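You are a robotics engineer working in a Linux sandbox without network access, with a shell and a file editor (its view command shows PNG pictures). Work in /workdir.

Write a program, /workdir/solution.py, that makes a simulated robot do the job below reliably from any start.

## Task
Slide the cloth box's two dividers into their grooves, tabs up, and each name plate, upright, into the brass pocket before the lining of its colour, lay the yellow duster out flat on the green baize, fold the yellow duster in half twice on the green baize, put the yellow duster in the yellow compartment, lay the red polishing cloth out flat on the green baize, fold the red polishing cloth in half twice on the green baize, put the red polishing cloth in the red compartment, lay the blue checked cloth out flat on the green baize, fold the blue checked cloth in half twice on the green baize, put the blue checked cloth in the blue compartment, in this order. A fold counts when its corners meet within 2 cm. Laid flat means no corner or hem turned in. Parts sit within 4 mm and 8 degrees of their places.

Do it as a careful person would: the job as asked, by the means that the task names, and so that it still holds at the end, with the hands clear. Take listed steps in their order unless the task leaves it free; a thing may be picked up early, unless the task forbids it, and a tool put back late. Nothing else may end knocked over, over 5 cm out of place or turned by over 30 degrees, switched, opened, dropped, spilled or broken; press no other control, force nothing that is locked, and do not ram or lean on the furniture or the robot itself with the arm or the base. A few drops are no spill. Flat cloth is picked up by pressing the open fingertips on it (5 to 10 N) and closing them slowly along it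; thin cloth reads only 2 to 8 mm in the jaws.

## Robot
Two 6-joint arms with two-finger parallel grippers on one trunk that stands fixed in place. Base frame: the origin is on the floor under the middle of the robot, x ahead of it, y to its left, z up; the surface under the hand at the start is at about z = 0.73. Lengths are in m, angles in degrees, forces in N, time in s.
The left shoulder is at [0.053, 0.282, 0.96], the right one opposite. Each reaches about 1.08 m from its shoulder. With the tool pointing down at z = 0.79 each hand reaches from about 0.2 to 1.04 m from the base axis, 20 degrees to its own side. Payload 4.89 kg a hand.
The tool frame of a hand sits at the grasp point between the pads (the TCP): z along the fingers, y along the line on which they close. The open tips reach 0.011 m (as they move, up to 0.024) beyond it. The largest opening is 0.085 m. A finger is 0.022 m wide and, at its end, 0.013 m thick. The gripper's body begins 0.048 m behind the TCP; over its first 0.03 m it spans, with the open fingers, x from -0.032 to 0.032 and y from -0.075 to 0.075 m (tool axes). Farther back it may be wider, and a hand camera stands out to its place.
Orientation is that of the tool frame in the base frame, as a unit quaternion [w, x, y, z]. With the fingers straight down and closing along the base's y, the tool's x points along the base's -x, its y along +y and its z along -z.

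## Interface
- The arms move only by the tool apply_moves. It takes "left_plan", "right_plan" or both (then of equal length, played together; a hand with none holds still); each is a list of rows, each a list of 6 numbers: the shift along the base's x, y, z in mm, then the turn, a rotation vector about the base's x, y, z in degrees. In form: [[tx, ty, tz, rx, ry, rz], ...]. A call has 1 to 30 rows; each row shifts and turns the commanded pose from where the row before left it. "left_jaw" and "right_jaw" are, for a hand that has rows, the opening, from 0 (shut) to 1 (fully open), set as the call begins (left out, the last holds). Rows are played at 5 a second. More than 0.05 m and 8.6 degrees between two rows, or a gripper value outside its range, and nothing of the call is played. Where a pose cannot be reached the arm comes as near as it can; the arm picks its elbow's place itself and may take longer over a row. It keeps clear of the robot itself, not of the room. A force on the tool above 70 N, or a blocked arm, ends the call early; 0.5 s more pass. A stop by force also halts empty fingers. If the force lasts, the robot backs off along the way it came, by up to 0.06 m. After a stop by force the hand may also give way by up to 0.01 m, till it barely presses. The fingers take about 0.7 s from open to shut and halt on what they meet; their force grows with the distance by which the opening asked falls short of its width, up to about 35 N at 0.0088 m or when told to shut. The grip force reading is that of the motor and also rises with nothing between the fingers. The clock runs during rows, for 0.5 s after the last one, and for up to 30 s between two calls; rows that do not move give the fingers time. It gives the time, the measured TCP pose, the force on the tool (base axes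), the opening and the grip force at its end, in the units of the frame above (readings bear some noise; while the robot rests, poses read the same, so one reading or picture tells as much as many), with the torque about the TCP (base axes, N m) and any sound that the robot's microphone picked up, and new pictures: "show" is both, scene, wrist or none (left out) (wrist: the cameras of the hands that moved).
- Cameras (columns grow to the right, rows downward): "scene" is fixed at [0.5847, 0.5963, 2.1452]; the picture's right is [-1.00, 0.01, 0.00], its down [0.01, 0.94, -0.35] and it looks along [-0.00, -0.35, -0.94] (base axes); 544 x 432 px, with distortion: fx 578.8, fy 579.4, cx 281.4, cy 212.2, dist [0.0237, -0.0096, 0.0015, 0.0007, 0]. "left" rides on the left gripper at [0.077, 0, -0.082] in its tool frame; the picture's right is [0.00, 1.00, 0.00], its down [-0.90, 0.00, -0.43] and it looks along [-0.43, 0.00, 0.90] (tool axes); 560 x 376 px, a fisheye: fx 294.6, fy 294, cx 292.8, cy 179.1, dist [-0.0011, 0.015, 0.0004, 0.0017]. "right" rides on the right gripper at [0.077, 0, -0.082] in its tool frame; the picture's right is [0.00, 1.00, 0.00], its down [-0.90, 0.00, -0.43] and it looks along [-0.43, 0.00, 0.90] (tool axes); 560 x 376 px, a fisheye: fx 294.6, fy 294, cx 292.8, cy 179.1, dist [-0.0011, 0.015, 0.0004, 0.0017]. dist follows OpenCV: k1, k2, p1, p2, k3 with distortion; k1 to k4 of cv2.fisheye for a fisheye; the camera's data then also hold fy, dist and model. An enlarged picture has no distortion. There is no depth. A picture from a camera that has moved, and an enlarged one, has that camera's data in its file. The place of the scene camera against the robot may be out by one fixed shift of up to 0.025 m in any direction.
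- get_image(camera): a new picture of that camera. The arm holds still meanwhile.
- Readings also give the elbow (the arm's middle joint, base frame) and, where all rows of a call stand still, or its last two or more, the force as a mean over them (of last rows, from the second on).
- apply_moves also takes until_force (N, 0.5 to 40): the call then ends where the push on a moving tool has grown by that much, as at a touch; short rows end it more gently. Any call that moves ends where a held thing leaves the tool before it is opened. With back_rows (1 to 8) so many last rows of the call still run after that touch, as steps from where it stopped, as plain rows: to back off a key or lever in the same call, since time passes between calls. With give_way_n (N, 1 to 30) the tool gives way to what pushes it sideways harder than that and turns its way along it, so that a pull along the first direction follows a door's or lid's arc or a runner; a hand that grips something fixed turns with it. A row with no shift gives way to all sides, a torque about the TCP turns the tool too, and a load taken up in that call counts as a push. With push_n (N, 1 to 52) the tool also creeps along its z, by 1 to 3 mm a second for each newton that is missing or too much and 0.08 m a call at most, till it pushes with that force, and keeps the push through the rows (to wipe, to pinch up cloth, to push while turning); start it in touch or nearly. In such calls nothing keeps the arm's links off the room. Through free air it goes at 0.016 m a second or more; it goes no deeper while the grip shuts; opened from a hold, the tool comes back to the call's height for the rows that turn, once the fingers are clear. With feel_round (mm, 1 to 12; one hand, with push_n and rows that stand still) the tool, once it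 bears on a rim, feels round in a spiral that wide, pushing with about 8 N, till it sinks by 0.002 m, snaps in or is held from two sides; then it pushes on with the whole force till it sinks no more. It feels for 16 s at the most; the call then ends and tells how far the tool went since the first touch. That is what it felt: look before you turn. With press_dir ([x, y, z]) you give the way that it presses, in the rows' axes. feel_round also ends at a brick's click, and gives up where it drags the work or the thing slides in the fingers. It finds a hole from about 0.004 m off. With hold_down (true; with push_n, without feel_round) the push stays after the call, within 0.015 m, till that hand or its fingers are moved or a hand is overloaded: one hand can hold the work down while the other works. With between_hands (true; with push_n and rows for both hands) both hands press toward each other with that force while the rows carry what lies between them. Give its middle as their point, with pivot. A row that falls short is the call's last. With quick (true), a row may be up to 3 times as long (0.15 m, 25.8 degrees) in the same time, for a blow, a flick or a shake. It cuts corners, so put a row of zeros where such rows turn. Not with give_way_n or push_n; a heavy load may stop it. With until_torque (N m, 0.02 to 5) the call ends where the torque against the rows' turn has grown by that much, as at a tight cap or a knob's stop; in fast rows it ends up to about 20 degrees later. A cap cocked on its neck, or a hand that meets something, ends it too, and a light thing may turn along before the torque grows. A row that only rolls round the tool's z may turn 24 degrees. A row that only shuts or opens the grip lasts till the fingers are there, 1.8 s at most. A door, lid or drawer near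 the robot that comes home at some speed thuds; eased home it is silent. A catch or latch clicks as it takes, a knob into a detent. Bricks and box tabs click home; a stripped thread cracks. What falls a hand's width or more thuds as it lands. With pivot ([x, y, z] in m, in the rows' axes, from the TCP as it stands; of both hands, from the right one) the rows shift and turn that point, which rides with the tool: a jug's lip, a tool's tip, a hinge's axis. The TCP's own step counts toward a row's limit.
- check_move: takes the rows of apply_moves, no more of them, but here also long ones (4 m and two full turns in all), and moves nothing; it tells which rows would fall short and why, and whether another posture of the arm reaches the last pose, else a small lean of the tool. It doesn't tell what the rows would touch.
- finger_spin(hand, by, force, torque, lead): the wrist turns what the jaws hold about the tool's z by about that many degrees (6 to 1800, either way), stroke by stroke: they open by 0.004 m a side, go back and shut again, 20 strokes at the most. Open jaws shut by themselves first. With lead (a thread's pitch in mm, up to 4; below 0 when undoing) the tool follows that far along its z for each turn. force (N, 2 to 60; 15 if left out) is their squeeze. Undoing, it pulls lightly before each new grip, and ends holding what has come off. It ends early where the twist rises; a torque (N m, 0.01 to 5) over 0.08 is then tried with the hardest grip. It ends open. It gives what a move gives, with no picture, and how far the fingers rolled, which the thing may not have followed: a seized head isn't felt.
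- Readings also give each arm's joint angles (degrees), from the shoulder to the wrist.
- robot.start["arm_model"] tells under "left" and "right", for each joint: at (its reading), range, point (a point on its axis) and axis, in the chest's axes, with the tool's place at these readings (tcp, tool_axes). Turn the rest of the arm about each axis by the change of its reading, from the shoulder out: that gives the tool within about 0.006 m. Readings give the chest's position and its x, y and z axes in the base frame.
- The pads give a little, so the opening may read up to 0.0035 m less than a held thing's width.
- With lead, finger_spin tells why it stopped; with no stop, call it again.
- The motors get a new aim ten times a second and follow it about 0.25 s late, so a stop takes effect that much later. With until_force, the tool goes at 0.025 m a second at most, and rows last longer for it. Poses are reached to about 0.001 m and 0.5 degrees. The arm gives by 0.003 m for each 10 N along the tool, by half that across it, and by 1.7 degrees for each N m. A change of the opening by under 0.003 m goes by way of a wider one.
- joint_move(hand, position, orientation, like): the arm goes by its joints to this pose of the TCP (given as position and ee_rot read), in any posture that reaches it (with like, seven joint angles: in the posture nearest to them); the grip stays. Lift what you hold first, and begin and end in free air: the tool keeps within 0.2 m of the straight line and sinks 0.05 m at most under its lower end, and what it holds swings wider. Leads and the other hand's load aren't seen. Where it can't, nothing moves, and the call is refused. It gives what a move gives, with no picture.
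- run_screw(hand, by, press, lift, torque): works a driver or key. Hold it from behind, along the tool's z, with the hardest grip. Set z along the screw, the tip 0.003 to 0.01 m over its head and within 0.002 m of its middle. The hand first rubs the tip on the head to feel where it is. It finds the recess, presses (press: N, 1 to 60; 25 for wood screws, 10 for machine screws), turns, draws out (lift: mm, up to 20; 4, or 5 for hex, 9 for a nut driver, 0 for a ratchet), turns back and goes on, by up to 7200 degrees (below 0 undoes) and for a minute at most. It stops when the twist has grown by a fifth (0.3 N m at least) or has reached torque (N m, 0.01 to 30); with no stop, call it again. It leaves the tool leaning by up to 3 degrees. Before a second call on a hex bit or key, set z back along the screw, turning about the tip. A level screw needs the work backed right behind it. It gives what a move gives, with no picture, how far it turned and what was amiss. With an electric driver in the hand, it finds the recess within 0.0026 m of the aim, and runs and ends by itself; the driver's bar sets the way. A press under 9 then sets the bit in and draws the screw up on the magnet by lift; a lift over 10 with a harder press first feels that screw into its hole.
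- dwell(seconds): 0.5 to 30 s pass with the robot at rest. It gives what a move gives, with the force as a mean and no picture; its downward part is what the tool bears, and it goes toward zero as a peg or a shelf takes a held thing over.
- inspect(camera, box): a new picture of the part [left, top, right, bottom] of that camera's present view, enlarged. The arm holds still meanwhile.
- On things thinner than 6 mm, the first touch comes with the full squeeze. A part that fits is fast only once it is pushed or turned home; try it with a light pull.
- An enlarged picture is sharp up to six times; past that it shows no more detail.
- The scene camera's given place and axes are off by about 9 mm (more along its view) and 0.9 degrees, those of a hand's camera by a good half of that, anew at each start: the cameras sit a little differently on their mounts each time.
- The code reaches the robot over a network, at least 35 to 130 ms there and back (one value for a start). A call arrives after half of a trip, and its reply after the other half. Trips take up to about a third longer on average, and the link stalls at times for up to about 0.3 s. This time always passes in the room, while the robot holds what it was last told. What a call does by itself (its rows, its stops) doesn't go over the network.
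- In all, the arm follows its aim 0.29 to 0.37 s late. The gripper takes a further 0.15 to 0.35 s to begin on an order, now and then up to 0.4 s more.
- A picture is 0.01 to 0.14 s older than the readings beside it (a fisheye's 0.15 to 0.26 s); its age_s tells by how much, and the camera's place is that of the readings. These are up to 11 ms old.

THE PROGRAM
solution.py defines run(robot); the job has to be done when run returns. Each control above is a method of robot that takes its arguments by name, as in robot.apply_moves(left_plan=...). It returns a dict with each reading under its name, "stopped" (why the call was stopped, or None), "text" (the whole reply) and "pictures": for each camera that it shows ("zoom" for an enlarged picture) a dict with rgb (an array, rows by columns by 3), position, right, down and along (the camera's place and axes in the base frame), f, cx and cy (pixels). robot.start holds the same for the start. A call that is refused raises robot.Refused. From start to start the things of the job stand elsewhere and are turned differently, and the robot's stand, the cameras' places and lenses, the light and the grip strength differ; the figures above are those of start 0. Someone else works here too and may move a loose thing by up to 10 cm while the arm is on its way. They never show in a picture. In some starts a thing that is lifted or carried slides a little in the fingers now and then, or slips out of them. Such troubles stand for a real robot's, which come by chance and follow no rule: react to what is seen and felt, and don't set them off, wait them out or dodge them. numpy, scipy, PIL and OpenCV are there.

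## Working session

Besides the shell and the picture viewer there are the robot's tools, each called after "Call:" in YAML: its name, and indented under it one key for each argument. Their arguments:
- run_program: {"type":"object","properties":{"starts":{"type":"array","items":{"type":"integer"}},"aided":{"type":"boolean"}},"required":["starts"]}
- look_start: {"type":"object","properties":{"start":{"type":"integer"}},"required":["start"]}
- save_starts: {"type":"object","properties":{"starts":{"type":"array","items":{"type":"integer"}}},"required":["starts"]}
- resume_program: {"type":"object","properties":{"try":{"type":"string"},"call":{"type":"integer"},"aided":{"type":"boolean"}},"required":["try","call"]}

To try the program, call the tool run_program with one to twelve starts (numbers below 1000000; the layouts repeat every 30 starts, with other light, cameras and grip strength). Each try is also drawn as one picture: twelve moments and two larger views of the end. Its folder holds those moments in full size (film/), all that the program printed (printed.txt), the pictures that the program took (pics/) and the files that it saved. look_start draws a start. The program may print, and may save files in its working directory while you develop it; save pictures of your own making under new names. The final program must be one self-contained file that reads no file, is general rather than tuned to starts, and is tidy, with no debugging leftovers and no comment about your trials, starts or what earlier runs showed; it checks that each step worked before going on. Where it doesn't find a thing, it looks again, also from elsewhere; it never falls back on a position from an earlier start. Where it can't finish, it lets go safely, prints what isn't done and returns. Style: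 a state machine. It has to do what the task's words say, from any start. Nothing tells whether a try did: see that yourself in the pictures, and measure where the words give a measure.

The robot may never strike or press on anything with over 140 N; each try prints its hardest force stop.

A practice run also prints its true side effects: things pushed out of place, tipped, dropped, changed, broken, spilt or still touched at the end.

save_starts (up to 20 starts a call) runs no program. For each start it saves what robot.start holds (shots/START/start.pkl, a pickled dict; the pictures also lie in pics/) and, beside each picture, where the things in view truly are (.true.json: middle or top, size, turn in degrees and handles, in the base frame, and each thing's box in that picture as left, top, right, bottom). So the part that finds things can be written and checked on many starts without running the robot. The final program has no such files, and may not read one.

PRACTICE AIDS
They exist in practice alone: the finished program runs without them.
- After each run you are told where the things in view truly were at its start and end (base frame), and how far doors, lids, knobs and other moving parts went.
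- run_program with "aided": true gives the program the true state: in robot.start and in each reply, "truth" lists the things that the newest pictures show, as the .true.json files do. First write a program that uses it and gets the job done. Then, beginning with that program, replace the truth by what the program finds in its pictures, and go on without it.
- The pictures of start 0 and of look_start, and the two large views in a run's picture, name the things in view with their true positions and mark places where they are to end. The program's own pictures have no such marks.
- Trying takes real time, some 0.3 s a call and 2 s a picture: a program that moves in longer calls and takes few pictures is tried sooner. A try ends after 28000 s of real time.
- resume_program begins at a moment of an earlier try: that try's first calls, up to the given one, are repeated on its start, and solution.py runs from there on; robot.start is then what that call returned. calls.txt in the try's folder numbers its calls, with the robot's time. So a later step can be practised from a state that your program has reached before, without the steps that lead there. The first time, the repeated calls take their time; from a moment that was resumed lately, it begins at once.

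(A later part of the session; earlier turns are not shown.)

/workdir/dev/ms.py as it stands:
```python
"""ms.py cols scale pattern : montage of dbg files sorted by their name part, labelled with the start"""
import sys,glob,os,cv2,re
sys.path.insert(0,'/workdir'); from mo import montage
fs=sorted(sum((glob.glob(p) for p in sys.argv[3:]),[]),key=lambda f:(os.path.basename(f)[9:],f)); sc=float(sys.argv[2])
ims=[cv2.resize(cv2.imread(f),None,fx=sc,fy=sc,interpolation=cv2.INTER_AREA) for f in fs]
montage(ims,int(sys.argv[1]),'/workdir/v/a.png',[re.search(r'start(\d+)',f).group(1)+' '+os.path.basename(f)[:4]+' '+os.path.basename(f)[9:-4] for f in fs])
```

Call:
run_program:
  starts: [0,1,2,3,4,5,6,7,8,9,19,26]
  aided: true

```text
start 0: the program ran to its end; ended at 418 s after 254 calls; force stops 0; side effects: none; picture: runs/020_start0/film.png
truly, at the start (base frame, m): cloth box middle [0.885, -0.061, 0.755], turned -91.0 degrees; divider middle [0.816, -0.378, 0.768], turned -88.0 degrees; divider middle [0.818, -0.422, 0.768], turned -88.0 degrees; red name plate middle [0.58, -0.386, 0.766], turned -109.0 degrees; yellow name plate middle [0.625, -0.402, 0.766], turned -109.0 degrees; blue name plate middle [0.535, -0.37, 0.766], turned -109.0 degrees; yellow duster middle [0.57, 0.346, 0.747]; green baize top [0.618, 0.04, 0.73], turned -90.0 degrees; yellow compartment top [0.892, -0.061, 0.736], turned -91.0 degrees; red polishing cloth middle [0.835, 0.399, 0.746]; red compartment top [0.897, 0.115, 0.736], turned -91.0 degrees; blue checked cloth middle [0.592, -0.246, 0.744]; blue compartment top [0.888, -0.237, 0.736], turned -91.0 degrees; plate block middle [0.58, -0.386, 0.74], turned -109.0 degrees; slotted block middle [0.817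, -0.4, 0.74], turned -88.0 degrees
truly, at the end (base frame, m): cloth box middle [0.885, -0.061, 0.755], turned -91.0 degrees; divider middle [0.816, -0.378, 0.768], turned -88.0 degrees; divider middle [0.818, -0.422, 0.768], turned -88.0 degrees; red name plate middle [0.58, -0.386, 0.766], turned -109.0 degrees; yellow name plate middle [0.625, -0.402, 0.766], turned -109.0 degrees; blue name plate middle [0.535, -0.37, 0.766], turned -109.0 degrees; yellow duster middle [0.889, -0.054, 0.746]; green baize top [0.618, 0.04, 0.73], turned -90.0 degrees; yellow compartment top [0.892, -0.061, 0.736], turned -91.0 degrees; red polishing cloth middle [0.687, 0.053, 0.737]; red compartment top [0.897, 0.115, 0.736], turned -91.0 degrees; blue checked cloth middle [0.592, -0.246, 0.744]; blue compartment top [0.888, -0.237, 0.736], turned -91.0 degrees; slotted block middle [0.817, -0.4, 0.74], turned -88.0 degrees; plate block middle [0.58, -0.386, 0.74], turned -109.0 degrees
truly, parts that move: door lever turns from 0 (shut) to 40 (open) degrees: -0 at the start, -0 to -0 on the way, -0 at the end

start 1: the program ran to its end; ended at 359 s after 206 calls; force stops 0; side effects: none; picture: runs/020_start1/film.png
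truly, at the start (base frame, m): cloth box middle [0.886, -0.194, 0.755], turned -89.0 degrees; divider middle [0.829, -0.519, 0.768], turned -82.0 degrees; divider middle [0.836, -0.562, 0.768], turned -82.0 degrees; red name plate middle [0.58, -0.53, 0.766], turned -99.0 degrees; yellow name plate middle [0.628, -0.538, 0.766], turned -99.0 degrees; blue name plate middle [0.533, -0.523, 0.766], turned -99.0 degrees; yellow duster middle [0.6, 0.272, 0.746]; green baize top [0.618, -0.11, 0.73], turned -90.0 degrees; yellow compartment top [0.893, -0.193, 0.736], turned -89.0 degrees; red polishing cloth middle [0.848, 0.239, 0.747]; red compartment top [0.89, -0.017, 0.736], turned -89.0 degrees; blue checked cloth middle [0.639, -0.41, 0.754]; blue compartment top [0.896, -0.369, 0.736], turned -89.0 degrees; plate block middle [0.58, -0.53, 0.74], turned -99.0 degrees
truly, at the end (base frame, m): cloth box middle [0.886, -0.194, 0.755], turned -89.0 degrees; divider middle [0.829, -0.519, 0.768], turned -82.0 degrees; divider middle [0.836, -0.562, 0.768], turned -82.0 degrees; red name plate middle [0.58, -0.53, 0.766], turned -99.0 degrees; yellow name plate middle [0.628, -0.538, 0.766], turned -99.0 degrees; blue name plate middle [0.533, -0.523, 0.766], turned -99.0 degrees; yellow duster middle [0.6, 0.272, 0.746]; green baize top [0.618, -0.11, 0.73], turned -90.0 degrees; yellow compartment top [0.893, -0.193, 0.736], turned -89.0 degrees; red polishing cloth middle [0.869, -0.239, 0.752]; red compartment top [0.89, -0.017, 0.736], turned -89.0 degrees; blue checked cloth middle [0.623, -0.109, 0.734]; blue compartment top [0.896, -0.369, 0.736], turned -89.0 degrees; plate block middle [0.58, -0.53, 0.74], turned -99.0 degrees; slotted block middle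 [0.832, -0.541, 0.74], turned -82.0 degrees
truly, parts that move: door lever turns from 0 (shut) to 40 (open) degrees: -0 at the start, -0 to -0 on the way, -0 at the end

start 2: the program ran to its end; ended at 388 s after 250 calls; force stops 0; side effects: none; picture: runs/020_start2/film.png
truly, at the start (base frame, m): cloth box middle [0.83, -0.139, 0.755], turned -88.0 degrees; divider middle [0.765, -0.483, 0.768], turned -87.0 degrees; divider middle [0.767, -0.527, 0.768], turned -87.0 degrees; red name plate middle [0.522, -0.473, 0.766], turned -104.0 degrees; yellow name plate middle [0.568, -0.485, 0.766], turned -104.0 degrees; blue name plate middle [0.475, -0.462, 0.766], turned -104.0 degrees; yellow duster middle [0.49, 0.344, 0.746]; green baize top [0.568, -0.06, 0.73], turned -90.0 degrees; yellow compartment top [0.837, -0.139, 0.736], turned -88.0 degrees; red polishing cloth middle [0.8, 0.322, 0.746]; red compartment top [0.83, 0.037, 0.736], turned -88.0 degrees; blue checked cloth middle [0.563, -0.331, 0.746]; blue compartment top [0.845, -0.315, 0.736], turned -88.0 degrees; plate block middle [0.522, -0.473, 0.74], turned -104.0 degrees; slotted block middle [0.766, -0.505, 0.74], turned -87.0 degrees
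truly, at the end (base frame, m): cloth box middle [0.831, -0.139, 0.755], turned -88.0 degrees; divider middle [0.765, -0.483, 0.768], turned -87.0 degrees; divider middle [0.767, -0.527, 0.768], turned -87.0 degrees; red name plate middle [0.522, -0.473, 0.766], turned -104.0 degrees; yellow name plate middle [0.568, -0.485, 0.766], turned -104.0 degrees; blue name plate middle [0.475, -0.462, 0.766], turned -104.0 degrees; yellow duster middle [0.565, -0.069, 0.734]; green baize top [0.568, -0.06, 0.73], turned -90.0 degrees; yellow compartment top [0.837, -0.139, 0.736], turned -88.0 degrees; red polishing cloth middle [0.8, 0.322, 0.746]; red compartment top [0.83, 0.037, 0.736], turned -88.0 degrees; blue checked cloth middle [0.824, -0.221, 0.754]; blue compartment top [0.845, -0.315, 0.736], turned -88.0 degrees; plate block middle [0.522, -0.473, 0.74], turned -104.0 degrees; slotted block middle [0.766, -0.505, 0.74], turned -87.0 degrees

start 3: the program ran to its end; ended at 409 s after 253 calls; force stops 0; side effects: none; picture: runs/020_start3/film.png
truly, at the start (base frame, m): cloth box middle [0.737, 0.276, 0.755], turned -90.0 degrees; divider middle [0.615, -0.05, 0.768], turned -96.0 degrees; divider middle [0.611, -0.094, 0.768], turned -96.0 degrees; red name plate middle [0.41, -0.113, 0.766], turned -92.0 degrees; yellow name plate middle [0.458, -0.114, 0.766], turned -92.0 degrees; blue name plate middle [0.362, -0.111, 0.766], turned -92.0 degrees; yellow duster middle [0.438, 0.699, 0.744]; green baize top [0.467, 0.34, 0.73], turned -90.0 degrees; yellow compartment top [0.744, 0.276, 0.736], turned -90.0 degrees; red polishing cloth middle [0.695, 0.666, 0.749]; red compartment top [0.745, 0.452, 0.736], turned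 -90.0 degrees; blue checked cloth middle [0.478, 0.039, 0.749]; blue compartment top [0.744, 0.1, 0.736], turned -90.0 degrees; slotted block middle [0.613, -0.072, 0.74], turned -96.0 degrees; plate block middle [0.41, -0.113, 0.74], turned -92.0 degrees
truly, at the end (base frame, m): cloth box middle [0.737, 0.276, 0.755], turned -90.0 degrees; divider middle [0.615, -0.05, 0.768], turned -96.0 degrees; divider middle [0.611, -0.094, 0.768], turned -96.0 degrees; red name plate middle [0.41, -0.113, 0.766], turned -92.0 degrees; yellow name plate middle [0.458, -0.114, 0.766], turned -92.0 degrees; blue name plate middle [0.362, -0.111, 0.766], turned -92.0 degrees; yellow duster middle [0.717, 0.359, 0.76]; green baize top [0.467, 0.34, 0.73], turned -90.0 degrees; yellow compartment top [0.744, 0.276, 0.736], turned -90.0 degrees; red polishing cloth middle [0.473, 0.35, 0.738]; red compartment top [0.745, 0.452, 0.736], turned -90.0 degrees; blue checked cloth middle [0.478, 0.039, 0.749]; blue compartment top [0.744, 0.1, 0.736], turned -90.0 degrees
truly, parts that move: door lever turns from 0 (shut) to 40 (open) degrees: -0 at the start, -0 to -0 on the way, -0 at the end

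start 4: the program ran to its end; ended at 253 s after 143 calls; force stops 0; side effects: rouge cloth is still touched; picture: runs/020_start4/film.png
truly, at the start (base frame, m): cloth box middle [0.788, 0.026, 0.755], turned -91.0 degrees; divider middle [0.673, -0.308, 0.768], turned -101.0 degrees; divider middle [0.664, -0.351, 0.768], turned -101.0 degrees; red name plate middle [0.452, -0.309, 0.766], turned -79.0 degrees; yellow name plate middle [0.499, -0.3, 0.766], turned -79.0 degrees; blue name plate middle [0.405, -0.318, 0.766], turned -79.0 degrees; yellow duster middle [0.457, 0.5, 0.747]; green baize top [0.517, 0.09, 0.73], turned -90.0 degrees; yellow compartment top [0.794, 0.026, 0.736], turned -91.0 degrees; red polishing cloth middle [0.738, 0.412, 0.746]; red compartment top [0.796, 0.202, 0.736], turned -91.0 degrees; blue checked cloth middle [0.511, -0.19, 0.748]; blue compartment top [0.792, -0.15, 0.736], turned -91.0 degrees; slotted block middle [0.668, -0.33, 0.74], turned -101.0 degrees; plate block middle [0.452, -0.309, 0.74], turned -79.0 degrees
truly, at the end (base frame, m): cloth box middle [0.788, 0.026, 0.755], turned -91.0 degrees; divider middle [0.673, -0.308, 0.768], turned -101.0 degrees; divider middle [0.664, -0.351, 0.768], turned -101.0 degrees; blue name plate middle [0.405, -0.318, 0.766], turned -79.0 degrees; yellow duster middle [0.457, 0.5, 0.747]; green baize top [0.517, 0.09, 0.73], turned -90.0 degrees; yellow compartment top [0.794, 0.026, 0.736], turned -91.0 degrees; red polishing cloth middle [0.477, 0.052, 0.768]; red compartment top [0.796, 0.202, 0.736], turned -91.0 degrees; blue checked cloth middle [0.511, -0.188, 0.746]; blue compartment top [0.792, -0.15, 0.736], turned -91.0 degrees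; plate block middle [0.452, -0.309, 0.74], turned -79.0 degrees; slotted block middle [0.668, -0.33, 0.74], turned -101.0 degrees
truly, parts that move: door lever turns from 0 (shut) to 40 (open) degrees: -0 at the start, -0 to -0 on the way, -0 at the end

start 5: the program ran to its end; ended at 285 s after 172 calls; force stops 1, the hardest at 70 N; side effects: hand cloth is still touched; picture: runs/020_start5/film.png
truly, at the start (base frame, m): cloth box middle [0.784, -0.007, 0.755], turned -91.0 degrees; divider middle [0.705, -0.34, 0.768], turned -92.0 degrees; divider middle [0.703, -0.384, 0.768], turned -92.0 degrees; red name plate middle [0.499, -0.309, 0.766], turned -89.0 degrees; yellow name plate middle [0.547, -0.308, 0.766], turned -89.0 degrees; blue name plate middle [0.451, -0.31, 0.766], turned -89.0 degrees; yellow duster middle [0.498, 0.48, 0.745]; green baize top [0.518, 0.09, 0.73], turned -90.0 degrees; yellow compartment top [0.791, -0.007, 0.736], turned -91.0 degrees; red polishing cloth middle [0.77, 0.473, 0.746]; red compartment top [0.795, 0.169, 0.736], turned -91.0 degrees; blue checked cloth middle [0.514, -0.196, 0.75]; blue compartment top [0.786, -0.183, 0.736], turned -91.0 degrees; plate block middle [0.499, -0.309, 0.74], turned -89.0 degrees; slotted block middle [0.704, -0.362, 0.74], turned -92.0 degrees; door lever middle [0.922, 0.811, 1.021], turned to -0.0 degrees (shut 0.0, open 40.0)
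truly, at the end (base frame, m): cloth box middle [0.784, -0.007, 0.755], turned -91.0 degrees; divider middle [0.705, -0.34, 0.768], turned -92.0 degrees; divider middle [0.703, -0.384, 0.768], turned -92.0 degrees; red name plate middle [0.499, -0.309, 0.766], turned -89.0 degrees; yellow name plate middle [0.547, -0.308, 0.766], turned -89.0 degrees; blue name plate middle [0.451, -0.31, 0.766], turned -89.0 degrees; yellow duster middle [0.498, 0.48, 0.745]; green baize top [0.518, 0.09, 0.73], turned -90.0 degrees; yellow compartment top [0.791, -0.007, 0.736], turned -91.0 degrees; red polishing cloth middle [0.77, 0.473, 0.746]; red compartment top [0.795, 0.169, 0.736], turned -91.0 degrees; blue checked cloth middle [0.48, 0.051, 0.772]; blue compartment top [0.786, -0.183, 0.736], turned -91.0 degrees; plate block middle [0.499, -0.309, 0.74], turned -89.0 degrees; slotted block middle [0.704, -0.362, 0.74], turned -92.0 degrees
truly, parts that move: door lever turns from 0 (shut) to 40 (open) degrees: -0 at the start, -0 to -0 on the way, -0 at the end

start 6: the program ran to its end; ended at 268 s after 178 calls; force stops 4, the hardest at 73 N; side effects: none; picture: runs/020_start6/film.png
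truly, at the start (base frame, m): cloth box middle [0.785, -0.162, 0.755], turned -90.0 degrees; divider middle [0.698, -0.485, 0.768], turned -84.0 degrees; divider middle [0.703, -0.529, 0.768], turned -84.0 degrees; red name plate middle [0.508, -0.443, 0.766], turned -92.0 degrees; yellow name plate middle [0.556, -0.444, 0.766], turned -92.0 degrees; blue name plate middle [0.462, -0.441, 0.766], turned -92.0 degrees; yellow duster middle [0.527, 0.243, 0.747]; green baize top [0.518, -0.06, 0.73], turned -90.0 degrees; yellow compartment top [0.792, -0.162, 0.736], turned -90.0 degrees; red polishing cloth middle [0.765, 0.269, 0.747]; red compartment top [0.794, 0.014, 0.736], turned -90.0 degrees; blue checked cloth middle [0.52, -0.344, 0.753]; blue compartment top [0.791, -0.338, 0.736], turned -90.0 degrees; plate block middle [0.508, -0.443, 0.74], turned -92.0 degrees; slotted block middle [0.701, -0.507, 0.74], turned -84.0 degrees
truly, at the end (base frame, m): cloth box middle [0.785, -0.162, 0.755], turned -90.0 degrees; divider middle [0.698, -0.485, 0.768], turned -84.0 degrees; divider middle [0.703, -0.529, 0.768], turned -84.0 degrees; red name plate middle [0.508, -0.443, 0.766], turned -92.0 degrees; yellow name plate middle [0.556, -0.444, 0.766], turned -92.0 degrees; blue name plate middle [0.462, -0.441, 0.766], turned -92.0 degrees; yellow duster middle [0.789, -0.161, 0.747]; green baize top [0.518, -0.06, 0.73], turned -90.0 degrees; yellow compartment top [0.792, -0.162, 0.736], turned -90.0 degrees; red polishing cloth middle [0.825, 0.269, 0.75]; red compartment top [0.794, 0.014, 0.736], turned -90.0 degrees; blue checked cloth middle [0.52, -0.344, 0.753]; blue compartment top [0.791, -0.338, 0.736], turned -90.0 degrees
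truly, parts that move: door lever turns from 0 (shut) to 40 (open) degrees: -0 at the start, -0 to -0 on the way, -0 at the end

start 7: the program ran to its end; ended at 153 s after 94 calls; force stops 0; side effects: rouge cloth is still touched; picture: runs/020_start7/film.png
truly, at the start (base frame, m): cloth box middle [0.906, -0.059, 0.755], turned 91.0 degrees; divider middle [0.808, -0.385, 0.768], turned -91.0 degrees; divider middle [0.808, -0.429, 0.768], turned -91.0 degrees; red name plate middle [0.608, -0.37, 0.766], turned -94.0 degrees; yellow name plate middle [0.656, -0.374, 0.766], turned -94.0 degrees; blue name plate middle [0.56, -0.367, 0.766], turned -94.0 degrees; yellow duster middle [0.623, 0.388, 0.745]; green baize top [0.667, 0.04, 0.73], turned -90.0 degrees; yellow compartment top [0.899, -0.059, 0.736], turned 91.0 degrees; red polishing cloth middle [0.91, 0.385, 0.747]; red compartment top [0.904, -0.235, 0.736], turned 91.0 degrees; blue checked cloth middle [0.654, -0.219, 0.747]; blue compartment top [0.895, 0.117, 0.736], turned 91.0 degrees; plate block middle [0.608, -0.37, 0.74], turned -94.0 degrees; slotted block middle [0.808, -0.407, 0.74], turned -91.0 degrees
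truly, at the end (base frame, m): cloth box middle [0.918, -0.06, 0.755], turned 89.0 degrees; divider middle [0.808, -0.385, 0.768], turned -91.0 degrees; divider middle [0.808, -0.429, 0.768], turned -91.0 degrees; red name plate middle [0.608, -0.37, 0.766], turned -94.0 degrees; yellow name plate middle [0.656, -0.374, 0.766], turned -94.0 degrees; blue name plate middle [0.56, -0.367, 0.766], turned -94.0 degrees; yellow duster middle [0.623, 0.388, 0.745]; green baize top [0.667, 0.04, 0.73], turned -90.0 degrees; yellow compartment top [0.911, -0.06, 0.736], turned 89.0 degrees; red polishing cloth middle [0.683, 0.085, 0.745]; red compartment top [0.909, -0.236, 0.736], turned 89.0 degrees; blue checked cloth middle [0.653, -0.219, 0.746]; blue compartment top [0.914, 0.116, 0.736], turned 89.0 degrees; plate block middle [0.608, -0.37, 0.74], turned -94.0 degrees; slotted block middle [0.808, -0.407, 0.74], turned -91.0 degrees
truly, parts that move: door lever turns from 0 (shut) to 40 (open) degrees: -0 at the start, -0 to -0 on the way, -0 at the end

start 8: the program ran to its end; ended at 293 s after 188 calls; force stops 1, the hardest at 70 N; side effects: none; picture: runs/020_start8/film.png
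truly, at the start (base frame, m): cloth box middle [0.783, 0.0, 0.755], turned -90.0 degrees; divider middle [0.656, -0.317, 0.768], turned -92.0 degrees; divider middle [0.654, -0.361, 0.768], turned -92.0 degrees; red name plate middle [0.458, -0.347, 0.766], turned -102.0 degrees; yellow name plate middle [0.505, -0.357, 0.766], turned -102.0 degrees; blue name plate middle [0.411, -0.337, 0.766], turned -102.0 degrees; yellow duster middle [0.481, 0.491, 0.748]; green baize top [0.518, 0.09, 0.73], turned -90.0 degrees; yellow compartment top [0.79, 0.0, 0.736], turned -90.0 degrees; red polishing cloth middle [0.741, 0.401, 0.746]; red compartment top [0.79, 0.176, 0.736], turned -90.0 degrees; blue checked cloth middle [0.541, -0.172, 0.748]; blue compartment top [0.79, -0.176, 0.736], turned -90.0 degrees; plate block middle [0.458, -0.347, 0.74], turned -102.0 degrees; slotted block middle [0.655, -0.339, 0.74], turned -92.0 degrees
truly, at the end (base frame, m): cloth box middle [0.783, 0.0, 0.755], turned -90.0 degrees; divider middle [0.656, -0.317, 0.768], turned -92.0 degrees; divider middle [0.654, -0.361, 0.768], turned -92.0 degrees; red name plate middle [0.458, -0.347, 0.766], turned -102.0 degrees; yellow name plate middle [0.505, -0.357, 0.766], turned -102.0 degrees; blue name plate middle [0.411, -0.337, 0.766], turned -102.0 degrees; yellow duster middle [0.527, 0.097, 0.733]; green baize top [0.518, 0.09, 0.73], turned -90.0 degrees; yellow compartment top [0.79, 0.0, 0.736], turned -90.0 degrees; red polishing cloth middle [0.741, 0.401, 0.746]; red compartment top [0.79, 0.176, 0.736], turned -90.0 degrees; blue checked cloth middle [0.787, 0.113, 0.754]; blue compartment top [0.79, -0.176, 0.736], turned -90.0 degrees; plate block middle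 [0.458, -0.347, 0.74], turned -102.0 degrees; slotted block middle [0.655, -0.339, 0.74], turned -92.0 degrees

start 9: the program ran to its end; ended at 551 s after 323 calls; force stops 0; side effects: none; picture: runs/020_start9/film.png
truly, at the start (base frame, m): cloth box middle [0.844, -0.056, 0.755], turned -90.0 degrees; divider middle [0.742, -0.369, 0.768], turned -92.0 degrees; divider middle [0.74, -0.412, 0.768], turned -92.0 degrees; red name plate middle [0.495, -0.38, 0.766], turned -99.0 degrees; yellow name plate middle [0.542, -0.387, 0.766], turned -99.0 degrees; blue name plate middle [0.447, -0.372, 0.766], turned -99.0 degrees; yellow duster middle [0.547, 0.398, 0.745]; green baize top [0.567, 0.04, 0.73], turned -90.0 degrees; yellow compartment top [0.851, -0.056, 0.736], turned -90.0 degrees; red polishing cloth middle [0.809, 0.426, 0.747]; red compartment top [0.85, 0.12, 0.736], turned -90.0 degrees; blue checked cloth middle [0.559, -0.237, 0.747]; blue compartment top [0.851, -0.232, 0.736], turned -90.0 degrees; plate block middle [0.495, -0.38, 0.74], turned -99.0 degrees; slotted block middle [0.741, -0.39, 0.74], turned -92.0 degrees
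truly, at the end (base frame, m): cloth box middle [0.844, -0.056, 0.755], turned -90.0 degrees; divider middle [0.742, -0.369, 0.768], turned -92.0 degrees; divider middle [0.74, -0.412, 0.768], turned -92.0 degrees; red name plate middle [0.495, -0.38, 0.766], turned -99.0 degrees; yellow name plate middle [0.542, -0.387, 0.766], turned -99.0 degrees; blue name plate middle [0.447, -0.372, 0.766], turned -99.0 degrees; yellow duster middle [0.816, -0.123, 0.753]; green baize top [0.567, 0.04, 0.73], turned -90.0 degrees; yellow compartment top [0.851, -0.056, 0.736], turned -90.0 degrees; red polishing cloth middle [0.565, -0.005, 0.741]; red compartment top [0.85, 0.12, 0.736], turned -90.0 degrees; blue checked cloth middle [0.559, -0.238, 0.746]; blue compartment top [0.851, -0.232, 0.736], turned -90.0 degrees; plate block middle [0.495, -0.38, 0.74], turned -99.0 degrees; slotted block middle [0.741, -0.39, 0.74], turned -92.0 degrees
truly, parts that move: door lever turns from 0 (shut) to 40 (open) degrees: -0 at the start, -0 to -0 on the way, -0 at the end

start 19: the program ran to its end; ended at 492 s after 321 calls; force stops 0; side effects: none; picture: runs/020_start19/film.png
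truly, at the start (base frame, m): cloth box middle [0.93, -0.136, 0.755], turned -89.0 degrees; divider middle [0.881, -0.455, 0.768], turned -97.0 degrees; divider middle [0.875, -0.498, 0.768], turned -97.0 degrees; red name plate middle [0.632, -0.492, 0.766], turned -68.0 degrees; yellow name plate middle [0.677, -0.474, 0.766], turned -68.0 degrees; blue name plate middle [0.588, -0.51, 0.766], turned -68.0 degrees; yellow duster middle [0.639, 0.279, 0.748]; green baize top [0.668, -0.06, 0.73], turned -90.0 degrees; yellow compartment top [0.937, -0.136, 0.736], turned -89.0 degrees; red polishing cloth middle [0.909, 0.285, 0.746]; red compartment top [0.934, 0.04, 0.736], turned -89.0 degrees; blue checked cloth middle [0.696, -0.344, 0.745]; blue compartment top [0.941, -0.312, 0.736], turned -89.0 degrees; plate block middle [0.632, -0.492, 0.74], turned -68.0 degrees; slotted block middle [0.878, -0.476, 0.74], turned -97.0 degrees
truly, at the end (base frame, m): cloth box middle [0.93, -0.136, 0.755], turned -89.0 degrees; divider middle [0.881, -0.455, 0.768], turned -97.0 degrees; divider middle [0.875, -0.498, 0.768], turned -97.0 degrees; red name plate middle [0.632, -0.492, 0.766], turned -68.0 degrees; yellow name plate middle [0.677, -0.474, 0.766], turned -68.0 degrees; blue name plate middle [0.588, -0.51, 0.766], turned -68.0 degrees; yellow duster middle [0.639, 0.279, 0.748]; green baize top [0.668, -0.06, 0.73], turned -90.0 degrees; yellow compartment top [0.937, -0.136, 0.736], turned -89.0 degrees; red polishing cloth middle [0.925, 0.036, 0.752]; red compartment top [0.934, 0.04, 0.736], turned -89.0 degrees; blue checked cloth middle [0.685, -0.116, 0.742]; blue compartment top [0.941, -0.312, 0.736], turned -89.0 degrees; plate block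 middle [0.632, -0.492, 0.74], turned -68.0 degrees; slotted block middle [0.878, -0.476, 0.74], turned -97.0 degrees
truly, parts that move: door lever turns from 0 (shut) to 40 (open) degrees: -0 at the start, -0 to -0 on the way, -0 at the end

start 26: the program ran to its end; ended at 265 s after 160 calls; force stops 0; side effects: duster is still touched; picture: runs/020_start26/film.png
truly, at the start (base frame, m): cloth box middle [0.828, -0.334, 0.755], turned -93.0 degrees; divider middle [0.751, -0.679, 0.768], turned -93.0 degrees; divider middle [0.748, -0.723, 0.768], turned -93.0 degrees; red name plate middle [0.523, -0.661, 0.766], turned -62.0 degrees; yellow name plate middle [0.566, -0.639, 0.766], turned -62.0 degrees; blue name plate middle [0.481, -0.683, 0.766], turned -62.0 degrees; yellow duster middle [0.501, 0.082, 0.745]; green baize top [0.568, -0.26, 0.73], turned -90.0 degrees; yellow compartment top [0.835, -0.334, 0.736], turned -93.0 degrees; red polishing cloth middle [0.797, 0.087, 0.744]; red compartment top [0.844, -0.159, 0.736], turned -93.0 degrees; blue checked cloth middle [0.578, -0.532, 0.748]; blue compartment top [0.826, -0.51, 0.736], turned -93.0 degrees; plate block middle [0.523, -0.661, 0.74], turned -62.0 degrees; slotted block middle [0.75, -0.701, 0.74], turned -93.0 degrees
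truly, at the end (base frame, m): cloth box middle [0.83, -0.334, 0.755], turned -93.0 degrees; divider middle [0.751, -0.679, 0.768], turned -93.0 degrees; divider middle [0.748, -0.723, 0.768], turned -93.0 degrees; red name plate middle [0.523, -0.661, 0.766], turned -62.0 degrees; yellow name plate middle [0.566, -0.639, 0.766], turned -62.0 degrees; blue name plate middle [0.481, -0.683, 0.766], turned -62.0 degrees; yellow duster middle [0.595, -0.28, 0.751]; green baize top [0.568, -0.26, 0.73], turned -90.0 degrees; yellow compartment top [0.836, -0.335, 0.736], turned -93.0 degrees; red polishing cloth middle [0.797, 0.087, 0.744]; red compartment top [0.844, -0.159, 0.736], turned -93.0 degrees; blue checked cloth middle [0.808, -0.413, 0.756]; blue compartment top [0.828, -0.51, 0.736], turned -93.0 degrees; plate block middle [0.523, -0.661, 0.74], turned -62.0 degrees
```

```bash
cd /workdir; grep "FLAT\|FAILED\|trouble\|GAVE\|VARIANT" runs/020*/log.txt | sed 's/runs.020_//; s/.log.txt//' | cut -c1-110; python3 dev/ms.py 6 0.6 'runs/020*/dbg/*k1.jpg'
```

```text
start0:[c11 t18 r53] trouble the heap was not caught
start0:[c62 t105 r290] FLAT after 2
start0:[c62 t105 r290] VARIANT yellow over
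start0:[c159 t252 r728] trouble the cloth was not caught by both hands
start0:[c252 t415 r1011] FAILED not flat
start1:[c131 t233 r747] FAILED not flat
start1:[c196 t341 r951] FLAT after 2
start1:[c196 t341 r951] VARIANT blue xa
start1:[c204 t356 r971] FAILED not caught
start19:[c122 t198 r560] FLAT after 6
start19:[c122 t198 r560] VARIANT red xa
start19:[c284 t440 r1134] FLAT after 4
start19:[c284 t440 r1134] VARIANT blue over
start19:[c319 t489 r1237] FAILED the left hand did not get where it was sent
start2:[c43 t68 r223] trouble the cloth was not caught by both hands
start2:[c89 t137 r486] FLAT after 4
start2:[c89 t137 r486] VARIANT blue over
start2:[c126 t188 r624] FAILED the left hand did not get where it was sent
start2:[c163 t259 r772] trouble the cloth was not caught by both hands
start2:[c172 t271 r792] trouble the cloth was not caught by both hands
start2:[c181 t283 r815] trouble the cloth was not caught by both hands
start2:[c240 t374 r974] FLAT after 6
start2:[c240 t374 r974] VARIANT yellow xa
start2:[c248 t386 r992] FAILED not caught
start26:[c51 t88 r285] FLAT after 2
start26:[c51 t88 r285] VARIANT blue xa
start26:[c60 t103 r311] FAILED not caught
start26:[c126 t213 r680] FLAT after 2
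start26:[c126 t213 r680] VARIANT yellow over
start26:[c159 t264 r817] FAILED the left hand did not get where it was sent
start26:[c160 t265 r819] GAVE UP the left hand did not get where it was sent
start3:[c49 t84 r295] trouble the cloth was not caught by both hands
start3:[c111 t187 r701] FLAT after 7
start3:[c111 t187 r701] VARIANT yellow xa
start3:[c146 t236 r829] FAILED the right hand did not get where it was sent
start3:[c227 t377 r1115] FLAT after 3
start3:[c227 t377 r1115] VARIANT red over
start3:[c251 t405 r1168] FAILED over out of reach
start4:[c102 t183 r617] FLAT after 6
start4:[c102 t183 r617] VARIANT red xa
start4:[c142 t250 r801] FAILED the left hand did not get where it was sent
start4:[c143 t253 r813] GAVE UP the left hand did not get where it was sent
start5:[c130 t214 r738] FLAT after 7
start5:[c130 t214 r738] VARIANT blue xa
start5:[c171 t282 r885] FAILED the left hand did not get where it was sent
start5:[c172 t285 r904] GAVE UP the left hand did not get where it was sent
start6:[c11 t15 r26] trouble the heap was not caught
start6:[c22 t34 r66] trouble the heap was not caught
start6:[c80 t129 r331] FLAT after 2
start6:[c80 t129 r331] VARIANT yellow over
start6:[c150 t228 r667] trouble the left hand did not get where it was sent
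start6:[c161 t248 r718] trouble the left hand did not get where it was sent
start6:[c167 t255 r733] trouble the left hand did not get where it was sent
start6:[c173 t262 r743] trouble the left hand did not get where it was sent
start6:[c176 t264 r749] FAILED nothing red was seen where it was looked for
start7:[c35 t66 r199] trouble the left hand did not get where it was sent
start7:[c60 t105 r289] FLAT after 3
start7:[c60 t105 r289] VARIANT red over
start7:[c93 t150 r432] FAILED the left hand did not get where it was sent
start7:[c94 t153 r444] GAVE UP the left hand did not get where it was sent
start8:[c82 t128 r455] FLAT after 4
start8:[c82 t128 r455] VARIANT blue over
start8:[c114 t168 r599] FAILED the left hand did not get where it was sent
start8:[c178 t278 r881] FLAT after 2
start8:[c178 t278 r881] VARIANT yellow xa
start8:[c186 t291 r901] FAILED not caught
start9:[c147 t254 r769] FAILED not flat
start9:[c282 t487 r1182] FLAT after 7
start9:[c282 t487 r1182] VARIANT red over
start9:[c318 t540 r1281] FAILED the left hand did not get where it was sent
```

View /workdir/v/a.png

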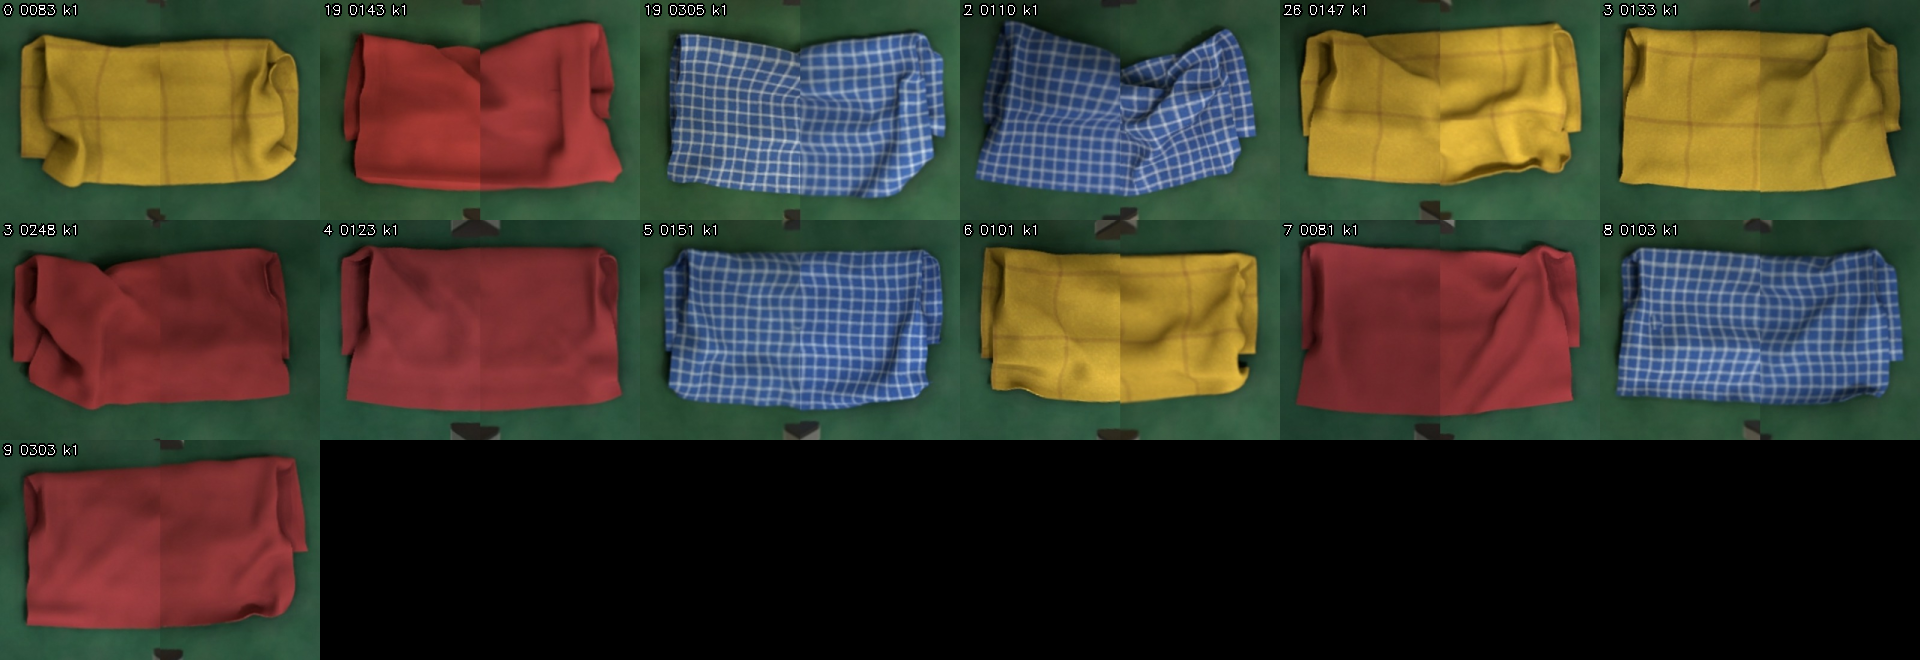

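```bash
cd /workdir; for s in 2 3 4 6 7 8 9 19 26; do echo "== $s"; grep -B1 "did not get" runs/020_start$s/log.txt | grep -v "did not get\|^--" | head -2 | sed 's/F\[[^]]*\] T\[[^]]*\]//g' | cut -c1-330; done; python3 dev/ms.py 4 0.8 'runs/020*/dbg/*k2*.jpg' 'runs/020*/dbg/*box.jpg' 'runs/020*/dbg/*pk_hang.jpg'
```

```text
== 2
[c126 t188 r624]   mv  L20 [ 0.5111 -0.1183  0.7911]  w2.0 R20 [ 0.6285 -0.1329  0.7785]  w3.3  
== 3
[c146 t236 r829]   mv  R5 [0.4109 0.3537 0.7577]  w2.3  ['right hand out of reach, approached as far as the arm can: row 5 (row 5: the arm would meet the other arm; short by 0.003 m and 7.0 degrees)']
== 4
[c142 t250 r801]   mv  L29 [0.4129 0.1486 0.902 ]  w2.5 R29 [0.4521 0.0352 0.8994]  w2.1  
[c143 t253 r813]   mv  L17 [0.4797 0.1869 0.8359]  w0.2 R17 [0.4937 0.0049 0.8369]  w2.1  ['stopped in row 13 (left hand): the held thing left the tool; the commanded pose is now the measured one']
== 6
[c150 t228 r667]   mv  L3 [0.8425 0.2288 0.8324]  w43.6  ['stopped in row 3 (left hand): the force on the tool passed its limit at 70 N (the readings are from after the stop); the commanded pose is now the measured one']
[c161 t248 r718]   mv  L30 [0.8337 0.2472 1.0599]  w4.1  ['stopped in row 8 (left hand): the force on the tool passed its limit at 70 N (the readings are from after the stop); the commanded pose is now the measured one']
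== 7
[c35 t66 r199]   mv  L5 [0.6264 0.2119 0.777 ]  w0.0 R5 [0.537  0.0063 0.7768]  w2.0  ['stopped in row 3 (left hand): the held thing left the tool; the commanded pose is now the measured one']
[c93 t150 r432]   mv  L9 [0.7304 0.031  0.8257]  w3.4 R9 [0.6095 0.0196 0.8233]  w2.8  ['right hand out of reach, approached as far as the arm can: row 7 (row 7: the arm would meet the other arm; short by 0.017 m and 3.0 degrees)']
== 8
[c114 t168 r599]   mv  L9 [0.4636 0.2045 0.7578]  w1.4 R9 [0.5758 0.1975 0.7577]  w2.5  ['stopped in row 2 (right hand): the force on the tool passed its limit at 70 N (the readings are from after the stop); the commanded pose is now the measured one']
== 9
[c318 t540 r1281]   mv  L30 [0.633  0.0818 0.8196]  w3.3 R30 [0.5105 0.0785 0.8228]  w0.0  ['stopped in row 27 (right hand): the held thing left the tool; the commanded pose is now the measured one']
== 19
[c319 t489 r1237]   mv  L30 [ 0.6008 -0.1417  0.7968]  w0.1 R30 [ 0.7271 -0.1492  0.7955]  w2.0  ['stopped in row 25 (left hand): the held thing left the tool; the commanded pose is now the measured one']
== 26
[c159 t264 r817]   mv  L30 [ 0.5087 -0.2405  0.8252]  w0.4 R30 [ 0.6252 -0.236   0.8229]  w3.4  ['stopped in row 29 (left hand): the held thing left the tool; the commanded pose is now the measured one']
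[c160 t265 r819]   mv  L6 [ 0.5089 -0.2386  0.8471]  w0.4 {'quick': True} ['left hand out of reach, approached as far as the arm can: row 1 (row 1: the arm would meet the other arm; short by 0.007 m and 0.0 degrees)']
```

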